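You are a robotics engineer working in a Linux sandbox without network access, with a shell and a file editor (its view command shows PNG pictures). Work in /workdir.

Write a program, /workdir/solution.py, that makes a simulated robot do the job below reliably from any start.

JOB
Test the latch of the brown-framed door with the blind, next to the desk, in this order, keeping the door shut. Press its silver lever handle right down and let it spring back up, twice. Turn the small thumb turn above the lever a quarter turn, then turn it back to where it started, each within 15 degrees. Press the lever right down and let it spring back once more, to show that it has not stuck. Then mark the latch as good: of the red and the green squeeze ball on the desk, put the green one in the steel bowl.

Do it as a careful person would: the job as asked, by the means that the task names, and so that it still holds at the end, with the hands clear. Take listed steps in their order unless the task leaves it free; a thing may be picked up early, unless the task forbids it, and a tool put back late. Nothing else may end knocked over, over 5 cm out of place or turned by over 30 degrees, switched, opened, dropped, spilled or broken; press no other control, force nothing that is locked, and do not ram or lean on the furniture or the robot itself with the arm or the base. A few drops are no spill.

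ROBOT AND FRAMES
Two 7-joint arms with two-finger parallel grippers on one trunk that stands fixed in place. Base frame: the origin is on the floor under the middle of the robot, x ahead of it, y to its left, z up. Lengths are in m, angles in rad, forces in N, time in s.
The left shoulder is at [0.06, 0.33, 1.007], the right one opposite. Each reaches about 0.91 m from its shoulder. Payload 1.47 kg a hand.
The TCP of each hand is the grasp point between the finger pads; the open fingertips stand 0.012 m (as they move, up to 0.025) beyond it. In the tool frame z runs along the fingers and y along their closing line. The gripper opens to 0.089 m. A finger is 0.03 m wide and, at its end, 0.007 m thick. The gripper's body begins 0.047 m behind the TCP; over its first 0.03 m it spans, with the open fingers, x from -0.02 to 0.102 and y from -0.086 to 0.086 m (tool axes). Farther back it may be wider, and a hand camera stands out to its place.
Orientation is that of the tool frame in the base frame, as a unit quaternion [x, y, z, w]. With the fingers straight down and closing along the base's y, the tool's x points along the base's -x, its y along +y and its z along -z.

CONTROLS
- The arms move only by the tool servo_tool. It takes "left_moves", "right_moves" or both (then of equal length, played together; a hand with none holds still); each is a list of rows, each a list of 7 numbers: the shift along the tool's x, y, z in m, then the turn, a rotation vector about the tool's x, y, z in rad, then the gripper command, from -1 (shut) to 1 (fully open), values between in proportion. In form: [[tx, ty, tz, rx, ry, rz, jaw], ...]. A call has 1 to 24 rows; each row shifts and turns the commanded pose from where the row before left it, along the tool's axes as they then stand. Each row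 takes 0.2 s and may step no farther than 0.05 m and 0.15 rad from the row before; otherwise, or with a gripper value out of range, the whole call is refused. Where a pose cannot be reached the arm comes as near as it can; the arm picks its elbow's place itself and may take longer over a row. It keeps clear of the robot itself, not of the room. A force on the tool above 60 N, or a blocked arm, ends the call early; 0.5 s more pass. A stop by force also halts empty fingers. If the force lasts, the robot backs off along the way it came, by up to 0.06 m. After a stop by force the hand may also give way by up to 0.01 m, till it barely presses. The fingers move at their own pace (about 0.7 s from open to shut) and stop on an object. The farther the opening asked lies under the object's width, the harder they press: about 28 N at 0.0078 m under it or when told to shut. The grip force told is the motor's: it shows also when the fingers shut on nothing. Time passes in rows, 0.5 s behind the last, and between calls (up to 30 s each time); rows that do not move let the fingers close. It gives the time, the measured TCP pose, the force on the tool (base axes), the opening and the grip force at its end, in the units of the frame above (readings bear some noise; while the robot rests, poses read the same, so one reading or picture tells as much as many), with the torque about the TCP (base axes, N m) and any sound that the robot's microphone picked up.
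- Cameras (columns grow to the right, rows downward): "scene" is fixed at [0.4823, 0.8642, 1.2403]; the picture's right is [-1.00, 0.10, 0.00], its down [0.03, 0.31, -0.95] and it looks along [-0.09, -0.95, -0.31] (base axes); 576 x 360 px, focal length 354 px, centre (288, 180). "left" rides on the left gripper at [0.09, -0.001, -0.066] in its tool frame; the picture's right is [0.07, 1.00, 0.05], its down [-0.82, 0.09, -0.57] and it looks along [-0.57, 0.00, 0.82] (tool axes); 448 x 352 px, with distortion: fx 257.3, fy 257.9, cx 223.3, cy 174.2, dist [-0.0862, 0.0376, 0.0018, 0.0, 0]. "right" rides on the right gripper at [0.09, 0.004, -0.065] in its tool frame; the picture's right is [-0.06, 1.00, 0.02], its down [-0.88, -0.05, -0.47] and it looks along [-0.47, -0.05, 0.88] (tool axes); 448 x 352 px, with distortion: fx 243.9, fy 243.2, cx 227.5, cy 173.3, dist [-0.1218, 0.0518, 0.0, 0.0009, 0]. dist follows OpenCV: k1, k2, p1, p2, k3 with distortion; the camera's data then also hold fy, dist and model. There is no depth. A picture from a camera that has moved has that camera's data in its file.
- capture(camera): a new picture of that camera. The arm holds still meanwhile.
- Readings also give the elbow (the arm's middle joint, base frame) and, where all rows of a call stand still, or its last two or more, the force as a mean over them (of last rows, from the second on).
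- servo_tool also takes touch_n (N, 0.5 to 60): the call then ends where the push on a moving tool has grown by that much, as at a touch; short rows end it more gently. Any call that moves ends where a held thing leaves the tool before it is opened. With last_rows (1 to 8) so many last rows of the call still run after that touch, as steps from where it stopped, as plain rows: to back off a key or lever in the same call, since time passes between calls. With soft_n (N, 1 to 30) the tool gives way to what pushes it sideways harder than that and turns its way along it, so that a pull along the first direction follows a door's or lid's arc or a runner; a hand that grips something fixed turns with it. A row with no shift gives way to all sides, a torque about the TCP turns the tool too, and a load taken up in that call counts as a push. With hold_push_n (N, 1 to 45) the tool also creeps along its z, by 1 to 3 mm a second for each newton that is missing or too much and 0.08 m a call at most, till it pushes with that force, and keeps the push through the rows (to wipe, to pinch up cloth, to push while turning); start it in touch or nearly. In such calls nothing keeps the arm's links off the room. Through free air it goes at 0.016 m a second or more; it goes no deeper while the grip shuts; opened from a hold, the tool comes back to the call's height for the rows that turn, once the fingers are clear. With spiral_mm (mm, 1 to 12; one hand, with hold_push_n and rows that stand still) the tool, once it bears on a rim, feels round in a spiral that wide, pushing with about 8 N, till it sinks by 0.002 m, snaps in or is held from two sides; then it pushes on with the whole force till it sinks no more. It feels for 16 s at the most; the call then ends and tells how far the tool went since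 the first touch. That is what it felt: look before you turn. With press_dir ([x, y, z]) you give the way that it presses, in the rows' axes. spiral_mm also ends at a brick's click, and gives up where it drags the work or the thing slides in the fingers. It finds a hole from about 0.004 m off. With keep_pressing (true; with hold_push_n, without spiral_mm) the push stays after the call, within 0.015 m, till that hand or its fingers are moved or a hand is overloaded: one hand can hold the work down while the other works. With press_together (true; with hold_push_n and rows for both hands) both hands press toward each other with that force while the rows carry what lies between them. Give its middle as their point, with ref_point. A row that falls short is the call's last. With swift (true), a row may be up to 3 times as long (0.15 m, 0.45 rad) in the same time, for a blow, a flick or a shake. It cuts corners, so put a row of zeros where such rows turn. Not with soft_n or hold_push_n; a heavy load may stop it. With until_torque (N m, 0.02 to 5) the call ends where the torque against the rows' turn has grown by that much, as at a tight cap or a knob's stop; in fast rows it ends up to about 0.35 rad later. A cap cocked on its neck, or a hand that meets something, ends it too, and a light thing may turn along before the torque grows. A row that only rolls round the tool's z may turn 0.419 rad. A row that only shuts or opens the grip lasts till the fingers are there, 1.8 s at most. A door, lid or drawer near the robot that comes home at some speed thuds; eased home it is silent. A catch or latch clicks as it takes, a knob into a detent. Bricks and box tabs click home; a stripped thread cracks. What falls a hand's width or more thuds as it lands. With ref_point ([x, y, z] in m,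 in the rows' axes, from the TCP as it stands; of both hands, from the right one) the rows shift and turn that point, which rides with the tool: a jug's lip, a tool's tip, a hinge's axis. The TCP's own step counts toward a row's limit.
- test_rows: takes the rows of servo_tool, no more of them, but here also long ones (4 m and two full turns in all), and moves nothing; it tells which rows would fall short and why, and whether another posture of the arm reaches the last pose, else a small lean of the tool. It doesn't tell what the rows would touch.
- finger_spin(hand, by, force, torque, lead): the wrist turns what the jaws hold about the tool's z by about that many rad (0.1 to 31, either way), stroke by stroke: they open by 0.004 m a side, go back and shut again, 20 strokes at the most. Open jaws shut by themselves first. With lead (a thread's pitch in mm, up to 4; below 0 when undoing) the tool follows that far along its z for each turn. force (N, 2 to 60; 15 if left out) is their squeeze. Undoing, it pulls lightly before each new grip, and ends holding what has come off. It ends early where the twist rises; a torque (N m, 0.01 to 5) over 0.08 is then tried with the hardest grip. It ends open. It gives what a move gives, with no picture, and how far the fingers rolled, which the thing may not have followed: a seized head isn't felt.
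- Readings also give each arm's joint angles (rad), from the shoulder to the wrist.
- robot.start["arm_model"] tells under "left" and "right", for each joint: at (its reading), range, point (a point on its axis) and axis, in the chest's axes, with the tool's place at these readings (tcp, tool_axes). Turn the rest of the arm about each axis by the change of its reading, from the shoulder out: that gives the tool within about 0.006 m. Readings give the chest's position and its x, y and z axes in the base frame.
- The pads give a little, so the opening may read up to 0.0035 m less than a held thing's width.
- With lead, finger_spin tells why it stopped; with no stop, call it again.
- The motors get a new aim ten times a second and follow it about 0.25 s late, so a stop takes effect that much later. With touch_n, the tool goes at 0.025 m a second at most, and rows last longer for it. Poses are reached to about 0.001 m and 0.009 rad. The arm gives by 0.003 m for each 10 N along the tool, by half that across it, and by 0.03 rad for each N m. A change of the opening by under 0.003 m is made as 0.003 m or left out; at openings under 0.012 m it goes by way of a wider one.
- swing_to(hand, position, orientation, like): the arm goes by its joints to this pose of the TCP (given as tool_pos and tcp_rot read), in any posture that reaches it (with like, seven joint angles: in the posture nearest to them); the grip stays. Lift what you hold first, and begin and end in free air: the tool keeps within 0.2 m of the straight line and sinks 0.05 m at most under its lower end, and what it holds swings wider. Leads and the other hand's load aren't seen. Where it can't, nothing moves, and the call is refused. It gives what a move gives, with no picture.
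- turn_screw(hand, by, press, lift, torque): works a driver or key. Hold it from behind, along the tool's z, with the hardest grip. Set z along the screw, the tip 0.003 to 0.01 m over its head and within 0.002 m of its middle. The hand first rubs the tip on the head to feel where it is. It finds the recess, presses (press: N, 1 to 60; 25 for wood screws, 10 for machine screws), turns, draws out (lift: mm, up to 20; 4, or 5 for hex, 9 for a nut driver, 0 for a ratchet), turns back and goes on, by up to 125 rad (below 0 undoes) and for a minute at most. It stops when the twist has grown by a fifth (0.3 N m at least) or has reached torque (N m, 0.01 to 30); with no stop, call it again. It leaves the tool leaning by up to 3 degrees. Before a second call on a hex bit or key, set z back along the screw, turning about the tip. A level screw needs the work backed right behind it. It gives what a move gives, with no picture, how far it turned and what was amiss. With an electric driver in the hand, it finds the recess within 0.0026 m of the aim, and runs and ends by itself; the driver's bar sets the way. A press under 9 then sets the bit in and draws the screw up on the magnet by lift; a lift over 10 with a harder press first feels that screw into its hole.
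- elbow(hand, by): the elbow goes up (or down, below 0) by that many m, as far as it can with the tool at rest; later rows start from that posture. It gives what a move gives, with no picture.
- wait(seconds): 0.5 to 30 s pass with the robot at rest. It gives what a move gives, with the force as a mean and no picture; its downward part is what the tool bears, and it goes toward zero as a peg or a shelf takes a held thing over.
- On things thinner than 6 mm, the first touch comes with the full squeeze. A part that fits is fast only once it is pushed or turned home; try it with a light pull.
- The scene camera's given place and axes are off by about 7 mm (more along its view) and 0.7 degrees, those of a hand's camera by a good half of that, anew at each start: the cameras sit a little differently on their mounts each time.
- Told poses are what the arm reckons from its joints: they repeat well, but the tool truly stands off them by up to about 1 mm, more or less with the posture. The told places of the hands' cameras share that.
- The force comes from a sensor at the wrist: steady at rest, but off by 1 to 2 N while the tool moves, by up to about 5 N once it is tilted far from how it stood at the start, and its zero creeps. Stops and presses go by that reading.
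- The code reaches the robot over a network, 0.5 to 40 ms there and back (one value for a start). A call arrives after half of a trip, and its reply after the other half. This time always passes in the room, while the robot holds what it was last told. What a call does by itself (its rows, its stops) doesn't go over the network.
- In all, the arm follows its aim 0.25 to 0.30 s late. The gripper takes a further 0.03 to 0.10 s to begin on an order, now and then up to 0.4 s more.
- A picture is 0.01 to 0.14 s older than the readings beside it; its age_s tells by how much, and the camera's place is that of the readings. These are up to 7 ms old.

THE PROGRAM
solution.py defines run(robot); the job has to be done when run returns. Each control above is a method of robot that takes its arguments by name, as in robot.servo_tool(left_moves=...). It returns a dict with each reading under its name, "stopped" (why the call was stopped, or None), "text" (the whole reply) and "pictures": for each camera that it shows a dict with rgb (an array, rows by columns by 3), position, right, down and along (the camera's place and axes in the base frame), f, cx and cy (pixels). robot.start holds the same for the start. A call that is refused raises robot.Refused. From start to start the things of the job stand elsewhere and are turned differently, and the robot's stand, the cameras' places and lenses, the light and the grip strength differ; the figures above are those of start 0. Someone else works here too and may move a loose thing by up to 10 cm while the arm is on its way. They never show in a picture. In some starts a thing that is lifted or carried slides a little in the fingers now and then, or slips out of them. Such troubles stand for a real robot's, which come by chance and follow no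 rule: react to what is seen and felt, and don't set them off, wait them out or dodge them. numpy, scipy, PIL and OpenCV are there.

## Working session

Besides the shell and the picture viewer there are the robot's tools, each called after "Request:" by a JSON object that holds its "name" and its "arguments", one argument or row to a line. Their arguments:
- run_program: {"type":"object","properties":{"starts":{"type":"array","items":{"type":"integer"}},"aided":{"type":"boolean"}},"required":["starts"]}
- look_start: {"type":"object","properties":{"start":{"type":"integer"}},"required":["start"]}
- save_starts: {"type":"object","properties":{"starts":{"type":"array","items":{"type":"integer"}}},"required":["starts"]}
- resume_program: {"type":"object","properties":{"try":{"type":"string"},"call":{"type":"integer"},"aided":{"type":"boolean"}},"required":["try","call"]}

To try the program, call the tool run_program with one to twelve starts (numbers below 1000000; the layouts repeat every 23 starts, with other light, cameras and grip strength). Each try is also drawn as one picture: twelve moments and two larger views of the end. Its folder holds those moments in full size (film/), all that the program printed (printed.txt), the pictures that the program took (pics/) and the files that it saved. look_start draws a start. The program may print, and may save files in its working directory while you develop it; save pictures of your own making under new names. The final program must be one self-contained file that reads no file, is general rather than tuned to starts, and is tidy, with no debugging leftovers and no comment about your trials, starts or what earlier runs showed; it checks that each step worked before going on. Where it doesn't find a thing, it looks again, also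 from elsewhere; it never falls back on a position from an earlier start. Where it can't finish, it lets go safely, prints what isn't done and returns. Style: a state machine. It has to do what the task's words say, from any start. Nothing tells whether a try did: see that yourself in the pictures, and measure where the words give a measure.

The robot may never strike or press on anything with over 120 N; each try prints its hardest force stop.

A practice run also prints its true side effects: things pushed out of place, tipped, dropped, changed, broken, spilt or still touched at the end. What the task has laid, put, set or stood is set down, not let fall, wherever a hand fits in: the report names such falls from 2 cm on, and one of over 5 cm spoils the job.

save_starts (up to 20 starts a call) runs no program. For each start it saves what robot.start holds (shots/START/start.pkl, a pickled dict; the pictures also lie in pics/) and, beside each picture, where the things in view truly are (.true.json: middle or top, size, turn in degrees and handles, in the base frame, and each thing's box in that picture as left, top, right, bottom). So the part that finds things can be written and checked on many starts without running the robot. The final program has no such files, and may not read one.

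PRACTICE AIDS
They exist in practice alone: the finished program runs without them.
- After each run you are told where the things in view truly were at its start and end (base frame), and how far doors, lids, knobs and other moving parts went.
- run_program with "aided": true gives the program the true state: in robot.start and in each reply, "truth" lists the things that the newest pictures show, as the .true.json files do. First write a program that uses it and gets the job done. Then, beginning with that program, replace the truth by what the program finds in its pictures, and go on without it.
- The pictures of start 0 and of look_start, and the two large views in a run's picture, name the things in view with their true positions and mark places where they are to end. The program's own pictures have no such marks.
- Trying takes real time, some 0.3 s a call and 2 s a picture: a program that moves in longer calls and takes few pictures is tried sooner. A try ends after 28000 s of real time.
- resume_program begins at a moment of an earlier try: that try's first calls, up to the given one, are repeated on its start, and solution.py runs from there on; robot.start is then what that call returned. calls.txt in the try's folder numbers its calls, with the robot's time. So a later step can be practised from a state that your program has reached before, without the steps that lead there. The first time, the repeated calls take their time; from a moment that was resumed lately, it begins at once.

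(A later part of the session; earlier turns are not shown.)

```bash
cd /workdir/dev; cat parts/70_job.py parts/80_dev.py; cat build.sh ed.py
```

```text
# ---------------------------------------------------------------- the job

class State(enum.Enum):
    FIND_DOOR = enum.auto()
    MEASURE_LATCH = enum.auto()
    FEEL_LEVER = enum.auto()
    PRESS_LEVER = enum.auto()
    CHECK_LEVER = enum.auto()
    TURN_THUMB = enum.auto()
    RETURN_THUMB = enum.auto()
    LEAVE_DOOR = enum.auto()
    FIND_THINGS = enum.auto()
    PICK_BALL = enum.auto()
    CARRY_BALL = enum.auto()
    SET_BALL_DOWN = enum.auto()
    CHECK_BALL = enum.auto()
    DONE = enum.auto()


DOOR_STATES = (State.FIND_DOOR, State.MEASURE_LATCH, State.FEEL_LEVER, State.PRESS_LEVER, State.CHECK_LEVER,
               State.TURN_THUMB, State.RETURN_THUMB)
LATCH_TEST = (
    ("first press of the lever", State.PRESS_LEVER),
    ("second press of the lever", State.PRESS_LEVER),
    ("quarter turn of the thumb turn", State.TURN_THUMB),
    ("turning the thumb turn back", State.RETURN_THUMB),
    ("last press of the lever", State.PRESS_LEVER),
)
TRIES_PER_STATE = 5
GREATEST_LAG = 0.028  # an arm that gives way by much more than this at the end of a call counts as blocked
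ARM_MARGIN = 0.015  # the robot keeps its arms this much farther from each other than the planner keeps them from things
# Places close to the robot from which the left hand looks round for the door, and the headings it looks in.
LOOKOUTS = (((0.29, 0.13, 1.38), -0.9), ((0.29, 0.15, 1.17), -0.9), ((0.2, 0.08, 1.28), -0.4),
            ((0.31, 0.2, 1.28), -1.4), ((0.22, 0.05, 1.14), -0.7), ((0.27, 0.3, 1.33), 0.3),
            ((0.22, 0.05, 1.45), -0.9), ((0.27, 0.36, 1.2), 1.1))
# Places from which it looks at things on the desk: toward its shoulder, to the left, and up from them.
DESK_LOOKOUTS = ((0.2, 0.09, 0.36), (0.16, -0.09, 0.33), (0.08, 0.0, 0.42), (0.28, 0.0, 0.5),
                 (0.15, 0.2, 0.5), (0.15, -0.2, 0.5))


class Job:
    """The state machine. Each state has a method of its name, which gives the next state or raises Trouble."""

    def __init__(self, robot):
        self.body = Body(robot)
        self.rng = np.random.default_rng(0)
        self.hand = "left"
        self.steps_left = list(LATCH_TEST)
        self.latch = self.correction = None
        self.blade = self.blade_home = None
        self.lever_seen_up = False
        self.ball = self.red_ball = self.bowl = self.over_bowl = None
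        self.desk = 0.9
        self.holding = None
        self.setbacks = 0

    def run(self):
        state, failures = State.FIND_DOOR, dict.fromkeys(State, 0)
        while state is not State.DONE:
            try:
                self.body.robot.note("state", state.name, self.hand)  #DEV
                state = getattr(self, state.name.lower())()
            except (Trouble, self.body.robot.Refused) as trouble:
                print(f"{state.name}: {trouble}")
                failures[state] += 1
                self.setbacks = failures[state] - 1
                if failures[state] == TRIES_PER_STATE:
                    self.give_up(state)
                    return
                state = self.recover(state)
        print("Done: the latch is tested and the green ball lies in the bowl.")

    def recover(self, state):
        """Get the hand clear after a failed step and say where to go on."""
        if state in DOOR_STATES:
            self.back_off_door()
            return State.FIND_DOOR if state in DOOR_STATES[:2] else State.MEASURE_LATCH
        if self.holding == "ball" and not self.has_ball():
            self.holding = None
        self.over_bowl = None
        self.back_off_desk()
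        return State.FIND_THINGS

    def give_up(self, state):
        if state in DOOR_STATES:
            self.back_off_door()
        else:
            if self.holding == "ball" and self.has_ball():
                self.put_ball_back()
            self.holding = None
            self.back_off_desk()
        undone = [name for name, _ in self.steps_left] + ["putting the green ball in the bowl"]
        print("Not done: " + "; ".join(undone) + ".")

    def back_off_door(self):
        if self.latch is None:
            return
        if self.holding:
            self.body.grip(self.hand, 0.03)
            self.holding = None
        position, axes = self.body.pose(self.hand)
        distance = (self.latch.centre - position) @ self.latch.inward
        if distance < 0.08:
            over_lever = position + max(0, self.latch.lever_pivot[2] + 0.045 - position[2]) * UP
            self.body.push(self.hand, [(over_lever, axes), (over_lever - (0.09 - distance) * self.latch.inward, axes)])

    def back_off_desk(self):
        pose = self.body.pose(self.hand)
        if pose[0][2] < self.desk + 0.15:
            self.body.push(self.hand, [raised(pose, self.desk + 0.16 - pose[0][2])], 0.08)

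    # ------------------------------------------------------------ getting about

    def obstacles(self):
        """The room as far as it is known. Where it is not, the arms keep close to the robot."""
        behind = [lambda p: np.maximum(p[..., 2] - 1.0, p[..., 0] + 0.2), lambda p: p[..., 0] + 0.5,
                  lambda p: p[..., 2] - self.desk]
        latch = self.latch
        if latch is None:
            return behind + [lambda p: 0.5 - p[..., 0], lambda p: 0.42 - p @ heading(-0.8)]

        def out(p):
            return (latch.centre - p) @ latch.inward

        def right(p):
            return (p - latch.centre) @ latch.right

        fittings = np.vstack([beads(latch.lever_pivot, latch.lever_pivot + latch.lever_length * latch.right, 0.015),
                              latch.blade_front + 0.008 * latch.inward])
        return behind + [
            lambda p: out(p) - 0.018,                                    # door, blind and window
            lambda p: np.maximum(out(p) - 0.045, 0.38 - right(p)),       # the blind's wand, on the hinge side
            lambda p: sphere_distance(p, fittings, latch.lever_radius),
            lambda p: np.minimum(0.66 - right(p), right(p) + 1.0),       # side wall, far end of the desk
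            lambda p: np.max([p[..., 2] - self.desk - 0.07, 0.25 - p[..., 0], right(p) + 0.28], axis=0),  # on the desk
        ]

    def arm_obstacle(self, hand, postures=None, last_link=7, margin=ARM_MARGIN):
        """An arm up to a link as an obstacle, in the postures or else as it stands."""
        arm = self.body.arms[hand]
        chosen = arm.link <= last_link
        centres = arm.spheres(self.body.joints(hand)[None] if postures is None else postures)[:, chosen]
        radii = np.tile(arm.radii[chosen], len(centres)) + margin
        return functools.partial(sphere_distance, centres=centres.reshape(-1, 3), radii=radii)

    def planner(self, hand, *more, last_link=7):
        other_arm = self.arm_obstacle(other(hand), last_link=last_link)
        return Planner(self.body.arms[hand], other_arm, self.obstacles() + list(more), self.rng)

    def plans(self, hand, ways):
        """Plans that take it that the other arm will make room. After setbacks, other ways get their chance."""
        ways = [Way(way.penalty + self.rng.uniform(0, 0.3 * self.setbacks), way.poses) for way in ways]
        return self.planner(hand, last_link=0).plans(ways, self.body.joints(hand))

    def best_plan(self, hand, ways):
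        return next(iter(self.plans(hand, ways)), Plan(-np.inf, None, []))

    def travel(self, hand, goals):
        """Swing to the first of the postures to which there is a free path; say whether there was one."""
        planner = self.planner(hand)
        for goal in goals:
            for _ in range(3):
                stations = planner.path(self.body.joints(hand), goal)
                if stations is None:
                    break
                with contextlib.suppress(NoWay):
                    while stations and planner.is_free(self.body.joints(hand), stations[0]):
                        self.body.swing(hand, stations[0])
                        del stations[0]
                if not stations:
                    return True
                print("replan")  #DEV
        return False

    def make_room(self, hand, postures):
        """Take the other arm out of the way of these postures; say whether it is clear of them."""
        idle = other(hand)
        arm, needed = self.body.arms[idle], self.arm_obstacle(hand, postures, margin=2 * ARM_MARGIN)

        def gap():
            return (needed(arm.spheres(self.body.joints(idle)[None])[0]) - arm.radii)[arm.link > 1].min()

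        if gap() < 0.025:
            self.travel(idle, self.planner(idle, needed).aside(self.body.joints(idle)))
        return gap() > 0

    def reach(self, hand, ways):
        """Go to where the best of the ways begins, in a posture fit for all of it, and give its poses."""
        for plan in self.plans(hand, ways)[:5]:
            if (self.make_room(hand, plan.postures) and self.travel(hand, plan.postures[:1])
                    and self.planner(hand).gets_through(plan.poses, self.body.joints(hand))):
                self.body.robot.note("reach", hand, plan)  #DEV
                return plan.poses
            print("next plan")  #DEV
        raise NoWay(f"the {hand} arm has no free way to its next place")

    def look_from(self, hand, eye, target):
        """The hand's view of the target from the eye, or None if it cannot get there."""
        rolls = ((0, 0), (np.pi, 0), (QUARTER, 0.15), (-QUARTER, 0.15))
        try:
            self.reach(hand, [Way(cost, [self.body.looking_pose(hand, eye, target, roll)]) for roll, cost in rolls])
        except NoWay:
            return None
        return self.body.look(hand)

    # ------------------------------------------------------------ the door

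    def find_door(self):
        """Look round until several views agree on the latch. The balls in those views give the desk's height."""
        views = list(self.body.first_views.values()) if self.latch is None else []
        sightings = [sight_latch(view) for view in views]
        found, looks = None, 0
        for eye, yaw in LOOKOUTS:
            eye = np.array(eye) + self.rng.uniform(-0.01, 0.01, 3)
            target = found.centre - 0.08 * UP if found else (eye + 0.6 * heading(yaw)) * [1, 1, 0] + 1.05 * UP
            view = self.look_from("left", eye, target)
            if view is None:
                continue
            looks += 1
            views.append(view)
            sightings.append(sight_latch(view))
            found = triangulate(sightings, ROSE_SPACING)
            inward = door_yaw(views, found.centre) if found and looks > 1 else None
            if inward is not None:
                self.latch = Latch(found.centre, inward, found.size, found.size)
                print("rough", found, np.degrees(inward))  #DEV
                for colour in (RED, GREEN):
                    ball = triangulate([sight_ball(view, colour) for view in views], BALL_RADIUS)
                    self.desk = ball.centre[2] - ball.size if ball else self.desk
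                return State.MEASURE_LATCH
        raise Trouble("the door's lever and thumb turn were not found")

    def choose_door_arm(self):
        """Take the arm that suits the door, and bring it before the latch in a posture fit for all work there."""
        latch = self.latch
        for hand in HANDS:
            self.body.set_fingers(hand, 0)
        looks = latch_view_ways(latch)
        tasks = looks, feeling_ways(latch) + second_choice(lever_ways(latch)), thumb_ways(latch, 0, QUARTER)
        best = {hand: [self.best_plan(hand, ways) for ways in tasks] for hand in HANDS}
        self.body.robot.note("merits", {h: [p.merit for p in best[h]] for h in HANDS})  #DEV
        self.hand = max(HANDS, key=lambda hand: sorted(plan.merit for plan in best[hand]))
        _, lever, thumb = best[self.hand]
        poses = self.reach(self.hand, followed_by(looks, lever.poses + thumb.poses) + second_choice(looks))
        return poses[:len(looks[0].poses)]

    def measure_latch(self):
        """Measure the latch from close by, with the camera of the hand that is to work it."""
        poses, views = self.choose_door_arm(), []
        self.body.set_fingers(self.hand, 0.06)
        for pose in poses:
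            with contextlib.suppress(NoWay):
                self.body.move(self.hand, [pose])
            views.append(self.body.look(self.hand))
        found = search_latch(views, self.latch)
        fit = found and fit_latch(views, found)
        if not fit:
            raise Trouble("the latch was not recognised from close by")
        self.latch, self.correction = fit
        print(f"Thumb turn at {self.latch.centre.round(4)}; the door faces {np.degrees(self.latch.yaw):.1f} degrees.")
        self.see_lever(views)
        self.see_blade(views)
        if self.blade_home is None:
            self.blade_home = self.blade
        return State.FEEL_LEVER

    def see_lever(self, views):
        angle = np.degrees(lever_angle([view.remounted(self.correction) for view in views], self.latch))
        self.lever_seen_up = abs(angle) < 10
        if self.lever_seen_up:
            print(f"The lever is seen level ({angle:.0f} degrees).")

    def see_blade(self, views):
        """Update the blade's angle. It looks the same after half a turn, so take the one nearest to the last."""
        last, seen = self.blade or 0.0, blade_angle([view.remounted(self.correction) for view in views], self.latch)
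        self.blade = last + (seen - last + QUARTER) % np.pi - QUARTER
        print(f"The thumb turn is seen at {np.degrees(self.blade):.0f} degrees.")

    def next_step(self):
        return self.steps_left[0][1] if self.steps_left else State.LEAVE_DOOR

    def step_done(self, note):
        print(f"{self.steps_left.pop(0)[0].capitalize()}: {note}.")
        self.setbacks = 0
        return self.next_step()

    def feel_lever(self):
        """Where there is room, touch the lever's front. That shows that it is up, and corrects the latch's distance."""
        body, hand, latch = self.body, self.hand, self.latch
        body.set_fingers(hand, 0)
        try:
            before, touch, waiting = self.reach(hand, feeling_ways(latch))[:3]
        except NoWay:
            if self.lever_seen_up:
                return self.next_step()
            raise
        if not body.push(hand, [backed(touch, -0.025)], 0.012, touch_n=4):
            raise Trouble("the lever was not felt at its level place")
        error = (body.pose(hand)[0] - touch[0]) @ latch.inward
        body.move(hand, [before, waiting])
        self.latch = Latch(latch.centre + error * latch.inward, latch.yaw, latch.spacing, latch.size)
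        self.correction[:3] += error * latch.inward @ body.look(hand).axes
        print("felt", round(error, 4))  #DEV
        self.body.robot.note("latch", self.latch.centre, latch.yaw, latch.spacing, latch.size, self.desk)  #DEV
        return self.next_step()

    def press_lever(self):
        """Press the lever to its stop with the edge of the shut fingers, and lift them off."""
        body, hand, latch = self.body, self.hand, self.latch
< truncated lines 310-349 >
...self):
        """See that the lever has sprung back: from where the hand is, else from farther off, else by touch."""
        self.see_lever([self.body.look(self.hand)])
        if not self.lever_seen_up:
            self.reach(self.hand, [Way(way.penalty, way.poses[:1]) for way in latch_view_ways(self.latch)])
            self.see_lever([self.body.look(self.hand)])
        return self.next_step() if self.lever_seen_up else State.FEEL_LEVER

    def take_blade(self, angle):
        """Slide the fingers over the blade until they touch its plate, and shut them, ready to turn by the angle."""
        body, hand, latch = self.body, self.hand, self.latch
        body.set_fingers(hand, 0)
        hold, axes = self.reach(hand, thumb_ways(latch, self.blade, angle))[1]
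        body.set_fingers(hand, 0.028)
        body.move(hand, [(latch.blade_front - (FINGER_TIP + 0.01) * latch.inward, axes)])
        touched = body.push(hand, [(hold + 0.02 * latch.inward, axes)], 0.012, touch_n=4)
        position = body.pose(hand)[0]
        print("touch", (position - hold) @ latch.inward)  #DEV
        if not touched or (hold - position) @ latch.inward > 0.011:
            raise Trouble("the fingers did not meet the thumb turn's plate where it was seen")
        body.shift(hand, -0.004 * latch.inward)
        self.holding = "blade"
        if not 0.003 < body.grip(hand, 0) < 0.016:
            raise Trouble("the fingers did not shut on the thumb turn's blade")

    def turn_blade_to(self, goal):
        """Turn the blade toward an angle, but no farther than a stop, and say whether it got there."""
        body, hand = self.body, self.hand
        if self.holding != "blade":
            self.take_blade(goal - self.blade)
        before, thickness = body.pose(hand)[1], body.read(hand, "opening")
        position, axes = body.aim[hand]
        body.push(hand, [(position, axes @ turn(UP, goal - self.blade))], spin=0.36, until_torque=0.5)
        self.blade += rotvec(before.T @ body.pose(hand)[1])[2]
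        if abs(body.read(hand, "opening") - thickness) > 0.004:
            raise Trouble("the blade did not stay flat between the fingers")
        return abs(self.blade - goal) < np.radians(10)

    def turn_thumb(self):
        """A quarter turn clockwise, or the other way if a stop is in the way."""
        if not any(self.turn_blade_to(self.blade_home + sense * QUARTER) for sense in (1, -1)):
            self.turn_blade_to(self.blade_home)
            raise Trouble("the thumb turn does not go a quarter turn either way")
        self.body.robot.wait(seconds=1.0)
        return self.step_done(f"turned by {np.degrees(self.blade - self.blade_home):.0f} degrees")

    def return_thumb(self):
        """Turn the blade back, let go, and see that it stands as it did."""
        self.turn_blade_to(self.blade_home)
        self.back_off_door()
        self.see_blade([self.body.look(self.hand)])
        off = np.degrees(self.blade - self.blade_home)
        if abs(off) > 9:
            raise Trouble(f"the thumb turn is still {off:.0f} degrees from where it started")
        return self.step_done(f"seen {off:.0f} degrees from where it started")

    def leave_door(self):
        latch, hand = self.latch, self.hand
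        near_latch = functools.partial(sphere_distance, centres=latch.lever_pivot[None], radii=0.12)
        self.travel(hand, self.planner(hand, near_latch).aside(self.body.joints(hand)))
        return State.FIND_THINGS

    # ------------------------------------------------------------ the ball

    def find_things(self):
        """Look at the desk from one place after another until the views agree on the green ball and the bowl."""
        hand = self.hand if self.holding else "left"
        shoulder = self.body.arms[hand].points[0]
        greens, reds, bowls = [], [], []
        middle = (self.latch.centre - 0.55 * self.latch.right - 0.33 * self.latch.inward) * [1, 1, 0] + self.desk * UP

        def study(view):
            greens.append(sight_ball(view, GREEN))
            reds.append(sight_ball(view, RED))
            bowls.append(sight_bowl(view, middle + BOWL_HEIGHT * UP, 0.4))

        def guess(sightings, height):
            points = [at_height(s, self.desk + height) for s in sightings if s is not None]
            return next((p for p in points[::-1] if level_distance(p, middle) < 0.6), middle)

        if not self.holding:
            self.body.set_fingers(hand, FULL_OPENING)
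        study(self.body.look("scene"))
        for back, left, up in DESK_LOOKOUTS:
            target = guess(bowls, BOWL_HEIGHT)
            if not self.holding:
                target = (target + guess(greens, BALL_RADIUS)) / 2
            away = unit((target - shoulder) * [1, 1, 0])
            view = self.look_from(hand, target - back * away + left * np.cross(UP, away) + up * UP, target)
            if view is None:
                continue
            study(view)
            ball = self.ball if self.holding else triangulate(greens, BALL_RADIUS)
            bowl = triangulate(bowls, BOWL_RADIUS)
            if len(bowls) > 2 and ball and bowl and 0.025 < bowl.centre[2] - ball.centre[2] + ball.size < 0.09:
                self.ball, self.bowl, self.red_ball = ball, bowl, triangulate(reds, BALL_RADIUS)
                print(f"Green ball at {ball.centre.round(3)}, bowl's rim at {bowl.centre.round(3)}.")
                self.body.robot.note("things", ball, bowl, self.red_ball)  #DEV
                if self.holding:
                    return State.CARRY_BALL
                if level_distance(ball.centre, bowl.centre) < bowl.size - 0.7 * ball.size:
                    return State.DONE
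                self.desk = ball.centre[2] - ball.size
                return State.PICK_BALL
        raise Trouble("the green ball and the bowl were not both found")

    def desk_distance(self, points):
        """Distance from the desk, the bowl and the red ball."""
        distances = [points[..., 2] - self.desk + 0.01, bowl_distance(points, self.bowl)]
        if self.red_ball:
            distances.append(np.linalg.norm(points - self.red_ball.centre, axis=-1) - self.red_ball.size)
        return np.min(distances, axis=0)

    def lift_height(self):
        """How far the ball is lifted to pass over the rim and the other ball."""
        return max(self.bowl.centre[2] - self.desk, 2 * self.ball.size) + 0.015

    def placing_ways(self, hand, roll):
        """Come over the bowl, go down into it and draw back; the hand leans only as far as its reach needs."""
        seat = np.append(self.bowl.centre[:2], self.desk + self.ball.size)
        for tilt in (0, 0.25, 0.45, 0.65, 0.85):
            pose = over_desk(self.body.arms[hand].points[0], seat, tilt, roll)
            if hand_gap(pose, self.desk_distance, False) > 0.002:
                over = raised(pose, self.lift_height())
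                yield Way(tilt * (0.8 + abs(np.sin(roll))), [over, pose, over, backed(over, 0.08)])

    def picking_ways(self, hand):
        """Hover, take the ball with room for the fingers, lift it, and go on to place it."""
        ways = []
        for roll, tilt in itertools.product(np.arange(-5, 7) * np.pi / 6, (0, 0.4)):
            pose = over_desk(self.body.arms[hand].points[0], self.ball.centre, tilt, roll)
            gap = hand_gap(pose, self.desk_distance, True)
            if gap > 0.002:
                cost = tilt + 0.08 * abs(roll) + 40 * max(0, 0.014 - gap)
                poses = [backed(pose, HOVER), pose, raised(pose, self.lift_height())]
                ways += [Way(cost + way.penalty, poses + way.poses) for way in self.placing_ways(hand, roll)]
        return [way for way in ways if all(self.body.arms[hand].may_reach(pose) for pose in way.poses)]

    def pick_ball(self):
        """Take the green ball from above, looking again on the way in case it has been moved."""
        ways = {hand: self.picking_ways(hand) for hand in HANDS}
        left = self.best_plan("left", ways["left"]).merit
        self.hand = "left" if left > 1.3 or left > self.best_plan("right", ways["right"]).merit - 0.15 else "right"
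        body, hand = self.body, self.hand
        body.set_fingers(hand, FULL_OPENING)
        poses = self.reach(hand, ways[hand])
        axes, self.over_bowl = poses[1][1], poses[3]
        for back in (0.06, 0):
            self.see_balls_again(body.look(hand), axes)
            pose = backed((self.ball.centre, axes), BALL_DEPTH + back)
            if body.push(hand, [pose], 0.025, touch_n=6):
                raise Trouble("the hand met something on its way down to the ball")
        body.grip(hand, 2 * self.ball.size - 0.014)
        print("grip", body.read(hand, "opening"), body.read(hand, "grip_force"))  #DEV
        if not self.has_ball():
            body.grip(hand, FULL_OPENING)
            raise Trouble("the fingers did not get hold of the ball")
        self.holding = "ball"
        body.shift(hand, self.lift_height() * UP, 0.08)
        return State.CARRY_BALL

    def see_balls_again(self, view, axes):
        """Update the balls from a close view, and check that a hand with these axes can still take the green one."""
        green, red = (sight_ball(view, colour) for colour in (GREEN, RED))
        if green is None or np.linalg.norm(at_size(green, self.ball.size).centre - self.ball.centre) > 0.025:
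            raise Trouble("the green ball is no longer where it was")
        self.ball = at_size(green, self.ball.size)
        self.desk = self.ball.centre[2] - self.ball.size
        self.red_ball = at_size(red, self.ball.size) if red else self.red_ball
        self.body.robot.note("ball", self.ball, self.red_ball)  #DEV
        if hand_gap(backed((self.ball.centre, axes), BALL_DEPTH), self.desk_distance, True) < -0.008:
            raise Trouble("there is no longer room for the fingers")

    def has_ball(self):
        return self.body.read(self.hand, "grip_force") > 1.5 and self.body.read(self.hand, "opening") > 0.02

    def carry_ball(self):
        """Bring the ball over the bowl and see from there that the bowl is still under it."""
        body, hand = self.body, self.hand
        if self.over_bowl is None:
            ways = [way for roll in np.arange(-3, 5) * np.pi / 4 for way in self.placing_ways(hand, roll)]
            self.over_bowl = self.reach(hand, [Way(way.penalty, way.poses[::-1]) for way in ways])[1]
        over, self.over_bowl = self.over_bowl, None
        body.move(hand, [over])
        if not self.has_ball():
            raise Trouble("the ball has left the fingers")
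        radii = self.bowl.size + np.arange(-0.008, 0.009, 0.002)
        seen = sight_bowl(body.look(hand), self.bowl.centre, 0.12, radii, needed=0.35)
        centre = seen and at_height(seen, self.bowl.centre[2])
        if seen is None or level_distance(centre, self.bowl.centre) > 0.03:
            raise Trouble("the bowl is no longer where it was")
        body.shift(hand, centre - self.bowl.centre)
        self.bowl = self.bowl._replace(centre=centre)
        return State.SET_BALL_DOWN

    def lower_ball(self):
        """Go down until the ball rests on something, and give the height of that over the desk."""
        body, hand = self.body, self.hand

        def height():
            return backed(body.pose(hand), -BALL_DEPTH)[0][2] - self.ball.size - self.desk

        body.push(hand, [raised(body.aim[hand], -height() - 0.008)], 0.02, touch_n=3)
        print("lowered", round(height(), 4))  #DEV
        return height()

    def release_ball(self):
        """Open the fingers just off the ball, and wider only higher up, so that they do not wedge in the bowl."""
        body, hand, width = self.body, self.hand, 2 * self.ball.size
        self.holding = None
        for slack in (0.002, 0, 0):
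            body.grip(hand, width + slack)
            body.push(hand, [raised(body.aim[hand], 0.009)], 0.03)
            if body.grip(hand, width + 0.007) > width + 0.005:
                return

    def put_ball_back(self):
        """Set the ball down where it was taken from."""
        position, axes = self.body.pose(self.hand)
        self.body.push(self.hand, [(np.append(self.ball.centre[:2], position[2]), axes)])
        self.lower_ball()
        self.release_ball()

    def set_ball_down(self):
        over = self.body.aim[self.hand]
        if self.lower_ball() > 0.028:
            raise Trouble("the ball met something above the bowl's floor")
        self.release_ball()
        self.body.move(self.hand, [over, backed(over, 0.08)], 0.06)
        return State.CHECK_BALL

    def check_ball(self):
        """With the hand drawn back, see that the ball lies within the rim."""
        self.body.grip(self.hand, FULL_OPENING)
        view = self.body.look(self.hand)
        ball, bowl = sight_ball(view, GREEN), sight_bowl(view, self.bowl.centre, 0.04, needed=0.3)
        if ball is None or bowl is None:
            raise Trouble("the ball and the bowl are not both in view")
        off = level_distance(at_height(ball, self.ball.centre[2] + 0.005), at_height(bowl, self.bowl.centre[2]))
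        if off > self.bowl.size - 0.7 * self.ball.size:
            raise Trouble("the ball does not lie in the bowl")
        print(f"The ball lies {1000 * off:.0f} mm from the middle of the bowl.")
        return State.DONE


def run(robot):
    Job(robot).run()
class _Log:  #DEV
    def __init__(s, r): s.r = r; s.start = r.start; s.Refused = r.Refused; s.log = [("start", {}, {k: v for k, v in r.start.items() if k != "pictures"})]  #DEV
    def note(s, what, *a): s.log.append(("note", {"what": what, "a": [tuple(x) if isinstance(x, tuple) else x for x in a]}, {}))  #DEV
    def __getattr__(s, n):  #DEV
        def f(**k):  #DEV
            try: o = getattr(s.r, n)(**k)  #DEV
            except s.Refused as e: s.log.append((n, k, {"refused": str(e)})); raise  #DEV
            s.log.append((n, k, {a: b for a, b in o.items() if a != "pictures"}))  #DEV
            if o.get("stopped") and "as much as was asked" not in o["stopped"]: print("   STOP", o["stopped"])  #DEV
            return o  #DEV
        return f  #DEV
_run = run  #DEV
def run(robot):  #DEV
    import pickle  #DEV
    r = _Log(robot)  #DEV
    try: _run(r)  #DEV
    finally: pickle.dump(r.log, open("log.pkl", "wb"))  #DEV
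#!/bin/bash
cd /workdir/dev
if [ "$1" = final ]; then cat parts/*.py | grep -v '#DEV' | sed 's/Refused as e:/Refused:/' > ../solution.py; else cat parts/*.py > ../solution.py; fi
python3 -m py_compile ../solution.py && wc -l ../solution.py; date
def sub(f,a,b):
    import glob
    p=glob.glob('/workdir/dev/parts/'+f+'*')[0];s=open(p).read();assert s.count(a)==1,(f,a,s.count(a));open(p,'w').write(s.replace(a,b))
def between(f,a,z,b):
    "replace from a up to (not including) z"
    import glob
    p=glob.glob('/workdir/dev/parts/'+f+'*')[0];s=open(p).read();assert s.count(a)==1,(f,a,s.count(a));i=s.index(a);j=s.index(z,i) if z else len(s);open(p,'w').write(s[:i]+b+s[j:])
```

```bash
cd /workdir/dev; cat parts/30_latch.py parts/40_desk.py
```

```text
# ---------------------------------------------------------------- seeing the latch

ROSE_SPACING = 0.07                 # rough distance between the two round plates, refined from the pictures
ROSE_RADII = np.array([0.34, 0.41])  # of the thumb turn's plate and the lever's, as parts of the latch's size


class Latch:
    """The door's fittings: centre is the face of the thumb turn's plate, yaw the way into the door."""

    def __init__(self, centre, yaw, spacing, size):
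        self.centre, self.yaw, self.spacing, self.size = np.array(centre), yaw, spacing, size
        self.inward = heading(yaw)
        self.right = np.cross(self.inward, UP)
        self.blade_front = self.centre - 0.37 * size * self.inward
        self.lever_pivot = self.centre - spacing * UP - 0.69 * size * self.inward
        self.lever_length = 1.7 * size
        self.lever_radius = 0.12 * size

    def spoke(self, angle):
        """Directions in the door's plane, clockwise from its right."""
        return np.multiply.outer(np.cos(angle), self.right) - np.multiply.outer(np.sin(angle), UP)


def bright_spots(view, count=30):
    """Pixel and radius of the spots that stand out most from a darker ground."""
    image = np.log(view.grey + 5)
    radii = 3.5 * 1.3 ** np.arange(10)
    stack = []
    for radius in radii:
        smooth = cv2.GaussianBlur(image, (0, 0), 0.35 * radius)
        around = [ndimage.shift(smooth, np.round(1.6 * radius * heading(a)[:2]), order=0, mode="nearest")
                  for a in np.arange(10) * np.pi / 5]
        stack.append(cv2.GaussianBlur(image, (0, 0), 0.55 * radius) - np.sort(around, axis=0)[3:8].mean(0))
    stack = np.array(stack)
    peaks = np.argwhere((stack == ndimage.maximum_filter(stack, (3, 7, 7))) & (stack > 0.1))
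    peaks = peaks[np.argsort(-stack[tuple(peaks.T)])[:count]]
    return [(np.array([column, row]), radii[level]) for level, row, column in peaks]


def rose_contrast(view, poses, size=ROSE_SPACING):
    """For rows (x, y, z, yaw): how clearly two bright plates stand there, one over the other, on a dark stile."""
    ring = np.array([heading(a)[:2] for a in (np.arange(12) + 0.5) * np.pi / 6])
    plates = [((0, 0), ROSE_RADII[0]), ((0, -1), ROSE_RADII[1])]
    stile = [(side, height) for side in (-0.3, 0.3) for height in (-2.6, -2.2, -1.8, 0.6, 0.8, 1.0)]
    pattern = np.array([middle + part * radius * ring for part in (0.75, 1.3) for middle, radius in plates] + [stile])
    right = np.column_stack([np.sin(poses[:, 3]), -np.cos(poses[:, 3]), np.zeros(len(poses))])
    offsets = pattern[..., :1] * right[:, None, None] + pattern[..., 1:] * UP
    values = np.log(view.sample(poses[:, None, None, :3] + size * offsets) + 5)
    bright = np.sort(np.nan_to_num(values[:, :2], nan=2.0), axis=2)[..., :6].mean(2)
    dark = np.sort(np.nan_to_num(values[:, 2:], nan=5.0), axis=2)[..., 4:11].mean(2)
    return bright.min(1) - dark.max(1)


def sight_latch(view):
    """Where a picture shows the thumb turn's plate, or None."""
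    rng = np.random.default_rng(0)
    best, best_score = None, 0.25
    for pixel, radius in bright_spots(view):
        ray = view.rays(pixel)
        across = axes_from(ray, UP + 1e-3)
        for drop in (0, 1):
            distance = view.focal[0] * ROSE_RADII[drop] * ROSE_SPACING / radius
            pose = np.append(view.position + distance * ray + drop * ROSE_SPACING * UP, np.arctan2(ray[1], ray[0]))
            facing = pose[3]
            for spread, needed in ((1.0, -0.1), (0.5, 0.05), (0.25, 0.15), (0.12, 0.15)):
                shifts = rng.normal(0, spread, (150, 3)) * [0.006, 0.006, 0.25 * distance] @ across.T
                poses = np.vstack([pose, pose + np.column_stack([shifts, rng.normal(0, 0.6 * spread, 150)])])
                poses[:, 3] = np.clip(poses[:, 3], facing - 1.1, facing + 1.1)
                scores = rose_contrast(view, poses)
                pose, score = poses[scores.argmax()], scores.max()
                if score < needed:
                    break
            if score > best_score:
                best, best_score = pose, score
    view.score = best_score  #DEV
    return None if best is None else sighting_of(view, best[:3], ROSE_SPACING)


def search_latch(views, rough):
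    """The latch near the rough one that all the views together show best, or None."""
    best, best_score = rough, -np.inf
    for step, count, scales in ((0.007, 6, (0.92, 1, 1.08)), (0.002, 3, (0.96, 1, 1.04))):
        grid = step * np.array(list(itertools.product(range(-count, count + 1), repeat=3)))
        poses = np.column_stack([best.centre + grid, np.full(len(grid), rough.yaw)])
        for size in best.size * np.array(scales):
            scores = np.mean([np.maximum(rose_contrast(view, poses, size), -0.3) for view in views], axis=0)
            if scores.max() > best_score:
                best, best_score = Latch(poses[scores.argmax(), :3], rough.yaw, size, size), scores.max()
    search_latch.score = best_score  #DEV
    return best if best_score > 0.12 else None


def door_yaw(views, centre):
    """The way into the door, from the level edges on it (slats, rails, lever), or None if too few show."""
    yaws = np.radians(np.arange(-110, 70, 0.25))
    inward = np.array([heading(yaw) for yaw in yaws])
    right = np.cross(inward, UP)
    votes = np.zeros(len(yaws))
    for view in views:
        image = np.clip(110 * np.log(view.grey / 25 + 1), 0, 255)
        image = np.clip(128 + 3 * (image - cv2.GaussianBlur(image, (0, 0), 6)), 0, 255).astype(np.uint8)
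        lines = cv2.createLineSegmentDetector().detect(image)[0]
        if lines is None:
            continue
        ends = lines.reshape(-1, 2, 2)
        length = np.linalg.norm(ends[:, 0] - ends[:, 1], axis=1)[:, None]
        a, b = view.rays(ends[:, 0]), view.rays(ends[:, 1])
        normal, middle = unit(np.cross(a, b)), unit(a + b)
        distance = inward @ (centre - view.position) / np.maximum(middle @ inward.T, 1e-3)
        sideways = right @ (view.position - centre) + distance * (middle @ right.T)
        height = view.position[2] + distance * middle[:, 2:]
        on_door = (distance > 0) & (sideways > 0) & (sideways < 0.6) & (height > -0.1) & (length > 15)
        skew = (normal @ right.T) / np.sqrt(1.01 - (middle @ right.T) ** 2)
        telling = np.minimum(1, 3 * np.abs(middle[:, 2:])) * (np.abs(normal[:, 2:]) > 0.05)
        votes += (on_door * telling * length * np.exp(-0.5 * (skew / 0.015) ** 2)).sum(0)
    door_yaw.votes = votes  #DEV
    return yaws[votes.argmax()] if votes.max() > 150 else None


def trace_roses(view, latch, height_ratio, reach):
    """Rays (camera axes) to the rims of the two plates, looked for near where the latch has them."""
    angles = np.arange(48) * np.pi / 24
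    parts = np.linspace(1 - reach, 1 + reach, 41)
    spokes = latch.spoke(angles) * [1, 1, height_ratio]
    rims = []
    for plate, radius in enumerate(ROSE_RADII * latch.size):
        points = latch.centre - plate * latch.spacing * UP + radius * parts[:, None] * spokes[:, None]
        values = view.sample(points)
        ceiling = np.median(np.nan_to_num(values[:, :8]))
        fall = np.nan_to_num(-ndimage.gaussian_filter1d(np.minimum(values, 1.2 * ceiling), 1.5, axis=1, order=1))
        at = fall.argmax(1)
        good = (at > 1) & (at < 39) & (values[:, -1] < 0.75 * ceiling) & (fall.max(1) > 0.4 * np.median(fall.max(1)))
        rims.append(unit(points[good, at[good]] - view.position) @ view.axes)
    return rims


def fit_latch(views, rough):
    """Fit the latch to one hand's close views, together with the error in that camera's mounting.

    Gives the latch and the camera's correction, or None if the plates do not fit the pictures.
    """
    def misfit(x, rims, yaw):
        latch, errors = Latch(x[:3], *x[3:6]), []
        for view, pair in zip(views, rims):
            view = view.remounted(x[7:])
            for plate, local in enumerate(pair):
                rays = local @ view.axes.T
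                distance = (latch.centre - view.position) @ latch.inward / (rays @ latch.inward)
                offset = view.position + distance[:, None] * rays - latch.centre + plate * latch.spacing * UP
                radius = np.hypot(offset @ latch.right, offset[:, 2] / x[6])
                errors.append((radius - ROSE_RADII[plate] * latch.size) * view.focal[0] / distance)
        pixels = np.concatenate(errors)
        softened = np.sign(pixels) * np.sqrt(np.log1p((pixels / 0.7) ** 2)) * 0.5
        priors = [(x[3] - yaw) / 0.005, (x[4] / x[5] - 1) / 0.1, (x[6] - 1) / 0.08, *x[7:10] / 0.003, *x[10:] / 0.005]
        return np.concatenate([softened, priors]), pixels

    x = np.array([*rough.centre, rough.yaw, rough.spacing, rough.size, 1, 0, 0, 0, 0, 0, 0])
    for reach in (0.45, 0.35, 0.25, 0.18, 0.18):
        corrected = [view.remounted(x[7:]) for view in views]
        yaw = door_yaw(corrected, x[:3])
        if yaw is None or abs(yaw - rough.yaw) > 0.15:
            yaw = rough.yaw
        rims = [trace_roses(view, Latch(x[:3], *x[3:6]), x[6], reach) for view in corrected]
        x = optimize.least_squares(lambda x: misfit(x, rims, yaw)[0], x, x_scale=0.01, max_nfev=30).x
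    fitting = np.abs(misfit(x, rims, yaw)[1]) < 1.0
    fit_latch.info = (x, fitting.sum() / len(views), len(fitting) / len(views), rims)  #DEV
    if fitting.sum() < 30 * len(views) or not 0.6 < x[5] / ROSE_SPACING < 1.4:
        return None
    return Latch(x[:3], *x[3:6]), x[7:]


def bar_angle(views, latch, centre, span, half_width, angles):
    """Of the angles (clockwise from the door's right), the one along which a bar's long edges run."""
    along = np.linspace(*span, 21)[:, None, None] * latch.spoke(angles)[:, None, None]
    across = np.linspace(-half_width, half_width, 31)[:, None] * latch.spoke(angles + np.pi / 2)[:, None, None]
    scores = np.zeros(len(angles))
    for view in views:
        slope = np.nan_to_num(np.diff(np.log(view.sample(centre + along + across) + 20), axis=2))
        scores += (np.median(slope, axis=1) ** 2).sum(1)
    bar_angle.scores = scores  #DEV
    return angles[ndimage.gaussian_filter1d(scores, 1.5).argmax()]


def blade_angle(views, latch):
    """How far the thumb turn's blade stands clockwise from upright."""
    half = 0.2 * latch.size
    return bar_angle(views, latch, latch.blade_front, (-half, half), half / 2, np.radians(np.arange(45, 225))) - np.pi / 2


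def lever_angle(views, latch):
    """How far the lever hangs below level, judged where it passes in front of the dark stile."""
    span = (0.3 * latch.size, 0.7 * latch.size)
    return bar_angle(views, latch, latch.lever_pivot, span, 1.7 * latch.lever_radius, np.radians(np.arange(-20, 60)))


# ---------------------------------------------------------------- seeing the balls and the bowl

RED, GREEN = 0, 1
BALL_RADIUS, BOWL_RADIUS, BOWL_HEIGHT = 0.03, 0.063, 0.053  # rough sizes, refined from the pictures


def colourfulness(view, channel):
    """How far one colour channel stands above the other two, from about 0 for grey to 1."""
    rgb = cv2.GaussianBlur(view.rgb, (0, 0), 0.8)
    return (rgb[..., channel] - np.delete(rgb, channel, axis=2).max(2)) / (rgb[..., channel] + 25)


def sight_ball(view, channel):
    """Where a picture shows the red or the green ball, or None. Part of its outline may be hidden."""
    strength = colourfulness(view, channel)
    peak = ndimage.minimum_filter(strength, 7).max()
    if peak < (0.4 if channel == RED else 0.2):
        return None
    mask = cv2.morphologyEx((strength > 0.5 * peak).astype(np.uint8), cv2.MORPH_OPEN, np.ones((5, 5)))
    outline = max(cv2.findContours(mask, cv2.RETR_EXTERNAL, cv2.CHAIN_APPROX_NONE)[0], key=cv2.contourArea)[:, 0]
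    outline = outline[((outline > 1) & (outline < np.array(mask.shape[::-1]) - 2)).all(1)]
    if len(outline) < 30:
        return None
    rays = view.rays(outline)
    trios = rays[np.random.default_rng(0).integers(len(rays), size=(200, 3))]
    axes = np.cross(trios[:, 1] - trios[:, 0], trios[:, 2] - trios[:, 0]) + 1e-12
    axes = unit(axes) * np.sign(axes @ rays[0])[:, None]
    radii = np.arccos(np.clip((axes * trios[:, 0]).sum(1), -1, 1))[:, None]
    tolerance = 0.04 * np.linalg.norm(rays.std(0)) + 0.7 / view.focal[0]
    on_cone = (np.abs(np.arccos(np.clip(axes @ rays.T, -1, 1)) - radii) < tolerance) & (radii < 0.5)
    rays = rays[on_cone[on_cone.sum(1).argmax()]]
    if len(rays) < 25:
        return None
    cone = np.linalg.lstsq(rays, np.ones(len(rays)), rcond=None)[0]
    angle = np.arccos(min(1 / np.linalg.norm(cone), 1)) + 0.5 / view.focal[0]
    if len(rays) < 2.2 * angle * view.focal[0]:
        return None
    return Sighting(view.position, unit(cone), 1 / np.sin(angle))


def sight_bowl(view, near, reach, radii=np.arange(0.048, 0.08, 0.002), needed=0.45):
    """Where a picture shows the bowl's rim, within reach of a point at about the rim's height, or None."""
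    cell, border = 0.002, 50
    steps = cell * np.arange(-int(reach / cell) - border, int(reach / cell) + border + 1)
    plane = near + np.stack(np.broadcast_arrays(steps[:, None], steps, 0.0), axis=-1)
    coloured = np.maximum(colourfulness(view, RED), colourfulness(view, GREEN)) > 0.2
    hidden = view.sample(plane, cv2.dilate(coloured.astype(np.float32), np.ones((7, 7))), outside=1.0)
    image = np.log(view.sample(plane, outside=0.0) + 20)
    slope = ndimage.gaussian_filter(image, 0.8, order=(1, 0)) + 1j * ndimage.gaussian_filter(image, 0.8, order=(0, 1))
    edges = slope ** 2 / (np.abs(slope) ** 2 + 0.03 ** 2) * (ndimage.maximum_filter(hidden, 5) < 0.5)

    offset = np.add.outer(np.arange(-border, border + 1), 1j * np.arange(-border, border + 1)) + 1e-9
    scores = []
    for radius in radii:
        ring = np.exp(-0.5 * ((np.abs(offset) - radius / cell) / 0.6) ** 2)
        kernel = ring * np.conj(offset / np.abs(offset)) ** 2 / ring.sum()
        scores.append(signal.fftconvolve(edges, kernel, "same").real)
    scores = np.array(scores) * (box_distance(plane * [1, 1, 0], *TRUNK_PLATE) > 0.05)
    scores *= np.linalg.norm(plane - near, axis=-1) < reach
    view.score = scores.max()  #DEV
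    if scores.max() < needed:
        return None
    top = ndimage.label(scores > 0.85 * scores.max())[0]
    level, row, column = np.nonzero(top == top.flat[scores.argmax()])
    weights = scores[level, row, column] - 0.85 * scores.max()
    return sighting_of(view, np.average(plane[row, column], 0, weights), np.average(radii[level], 0, weights))
```

```bash
cd /workdir/dev; sed -n 305,355p parts/70_job.py; cat press.py; cat show.py; cat common.py; cat t21.py
```

```text
        return self.next_step()

    def press_lever(self):
        """Press the lever to its stop with the edge of the shut fingers, and lift them off."""
        body, hand, latch = self.body, self.hand, self.latch
        body.set_fingers(hand, 0)
        waiting, (above, axes) = self.reach(hand, lever_ways(latch))[:2]
        body.move(hand, [(above, axes)])
        self.lever_seen_up = False
        angle, force = self.push_lever_to_stop(axes)
        self.step_done(f"stop felt, after {np.degrees(angle):.0f} degrees and {force:.0f} N")
        lift = on_lever(latch, angle / 2, axes)[0], above
        body.move(hand, [(point + 0.003 * latch.inward, axes) for point in lift], 0.12)
        body.move(hand, [waiting])
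        return State.CHECK_LEVER

    def push_lever_to_stop(self, axes):
        """Go down along the lever's arc until the force grows but the fingers get no farther."""
        body, hand, latch = self.body, self.hand, self.latch
        unloaded, top = body.read(hand, "contact_force"), on_lever(latch, 0, axes)[0]
        target, history = on_lever(latch, 0.4, axes)[0] + 0.001 * latch.inward, []
        for _ in range(40):
            stopped = body.push(hand, [(target, axes)], 0.04)
            position, force = body.pose(hand)[0], np.linalg.norm(body.read(hand, "contact_force") - unloaded)
            edge = position - FINGER_HALF_WIDTH * UP - FINGER_THICKNESS * latch.right - latch.lever_pivot
            angle = np.arctan2(-edge[2], edge @ latch.right) + latch.lever_radius / np.linalg.norm(edge)
            onward, lag = latch.spoke(0.8 * angle + QUARTER) + 0.05 * latch.inward, np.linalg.norm(target - position)
            self.body.robot.note("press", edge @ latch.right, edge @ latch.inward, edge[2], angle, force, lag)  #DEV
            stuck = any(force - f > max(4, 3000 * (position - p) @ onward) for p, f in history)
            if stuck and angle > 0.45:
                return angle, force
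            if stopped or force > 52 or angle > 1.2:
                break
            if lag > GREATEST_LAG:
                stopped = body.push(hand, [(target + 0.05 * onward, axes)], 0.02, touch_n=12)
                print("shove", stopped, body.readings["text"][-200:])  #DEV
                if stopped and "blocked" not in stopped:
                    return angle, force
                break
            history.append((position, force))
            step = np.clip(5 * lag / max(force, 3), 0.002, 0.005) * (2 if angle < 0.52 else 1)
            target = target + step * onward + np.clip((top - position) @ latch.inward, 0, 0.001) * latch.inward
        raise Trouble(f"the lever's stop was not felt ({force:.0f} N at {np.degrees(angle):.0f} degrees)")

    def check_lever(self):
        """See that the lever has sprung back: from where the hand is, else from farther off, else by touch."""
        self.see_lever([self.body.look(self.hand)])
        if not self.lever_seen_up:
            self.reach(self.hand, [Way(way.penalty, way.poses[:1]) for way in latch_view_ways(self.latch)])
            self.see_lever([self.body.look(self.hand)])
        return self.next_step() if self.lever_seen_up else State.FEEL_LEVER
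from common import *
load(globals())
for d in sys.argv[2:]:
    log=pickle.load(open(d+'/log.pkl','rb'));c=0;k0=0;print(d)
    for i,(n,k,o) in enumerate(log):
        if n!='note': c+=1;continue
        if k['what']=='latch': la=Latch(*k['a'][:4]);B=np.array([la.right,la.inward,UP])
        if k['what']=='press':
            o=log[i-1][2];h=[h for h in HANDS if h+'_moves' in log[i-1][1]][0];R=Rotation.from_quat(o[h+'_tcp_rot']).as_matrix()
            if log[i-2][0]!='note':
                k0+=1;p=log[i-2][2];F0=np.array(p[h+'_contact_force']);T0=np.array(p[h+'_wrist_torque'])
                if str(k0) in sys.argv[1]: print(' press',k0,'call',c-1,'t',o['t'],h,'z',B@R[:,2],'q',np.round(o[h+'_joint angles'],2),'size %.4f'%la.size)
            F=o[h+'_contact_force']-F0;T=o[h+'_wrist_torque']-T0;Ft,Tt=F@R,T@R;r=np.cross(Ft,Tt)/(F@F);r=r+Ft*(-.015-r[0])/Ft[0]
            if str(k0) in sys.argv[1]: print('   ',(np.array(k['a'])*[1e3,1e3,1e3,57.3,1,1e3]).round(1),'F',(B@F).round(1),'at',(1e3*r[1:]).round(0),'thud' if 'thud' in o['text'] else '')
from common import *
load(globals())
d=sys.argv[1];a,b=int(sys.argv[2]),int(sys.argv[3])
log=pickle.load(open(d+'/log.pkl','rb'));c=0
for n,k,o in log[1:]:
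    if n=='note':
        if a<=c<b and k['what'] in('state','press'): print('  --',k['what'],k['a'] if k['what']=='state' else (np.array(k['a'])*[1e3,1e3,1e3,57.3,1,1e3]).round(1))
        continue
    c+=1
    if not a<=c<=b: continue
    if n=='capture': print(c,n,k);continue
    h=k.get('hand') or ([h for h in HANDS if h+'_moves' in k]+['left'])[0]
    if 'refused' in o: print(c,n,'REFUSED',o['refused']);continue
    extra=[l for l in o['text'].split('\n') if not l.startswith(('left_','right_','t:','chest'))]
    print(c,n,h,len(k.get(h+'_moves',[])),'t',o['t'],np.array(o[h+'_tool_pos']),'F',np.array(o[h+'_contact_force']),'q',np.array(o[h+'_joint angles']).round(2),' | '.join(extra)[:260])
import pickle,json,glob,numpy as np,time,sys,os
np.set_printoptions(precision=3,suppress=True,linewidth=170)
def load(g,parts=None):
    for f in sorted(glob.glob('/workdir/dev/parts/*.py')):
        if parts is None or os.path.basename(f)[:2] in parts: exec(compile(open(f).read(),f,'exec'),g)
def shot(s):
    T={}
    for c in ['scene','left','right']:
        for t in json.load(open(f'/workdir/shots/{s}/pics/000_{c}.true.json'))['things']: T[t['name']]=t
    return pickle.load(open(f'/workdir/shots/{s}/start.pkl','rb')),T
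def picture(path):
    from PIL import Image
    d=json.load(open(path[:-4]+'.json'));d['rgb']=np.array(Image.open(path).convert('RGB'));return d
from common import *
load(globals())
import re
for d in sorted(glob.glob('../runs/'+sys.argv[1]+'*/log.pkl')):
    log=pickle.load(open(d,'rb'))
    if not isinstance(log,list) or not isinstance(log[0],tuple) or log[0][0]!='start': continue
    st=log[0][2];arms={h:Arm(h,st) for h in HANDS};c=0;least=(9,)
    for n,k,o in log[1:]:
        if n=='note': continue
        c+=1
        if 'left_joint angles' not in o: continue
        for h in HANDS: arms[h].set_opening(o[h+'_opening'])
        L,R=(arms[h].spheres(np.array([o[h+'_joint angles']]))[0] for h in HANDS)
        D=np.linalg.norm(L[:,None]-R,axis=-1)-arms['left'].radii[:,None]-arms['right'].radii
        i,j=np.unravel_index(D.argmin(),D.shape)
        p,Rm=(a[0] for a in arms['left'].tool(np.array([o['left_joint angles']])))
        info=(round(D.min(),3),int(arms['left'].link[i]),int(arms['right'].link[j]),((L[i]-p)@Rm).round(3),o['left_opening'])
        m=re.search(r'out of reach.*',o['text'])
        if m: print(d[8:20],c,*info,m.group(0)[47:190])
        elif info[0]<least[0]: least=info
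    if least[0]<0.045: print(d[8:20],'least ok',*least)
```

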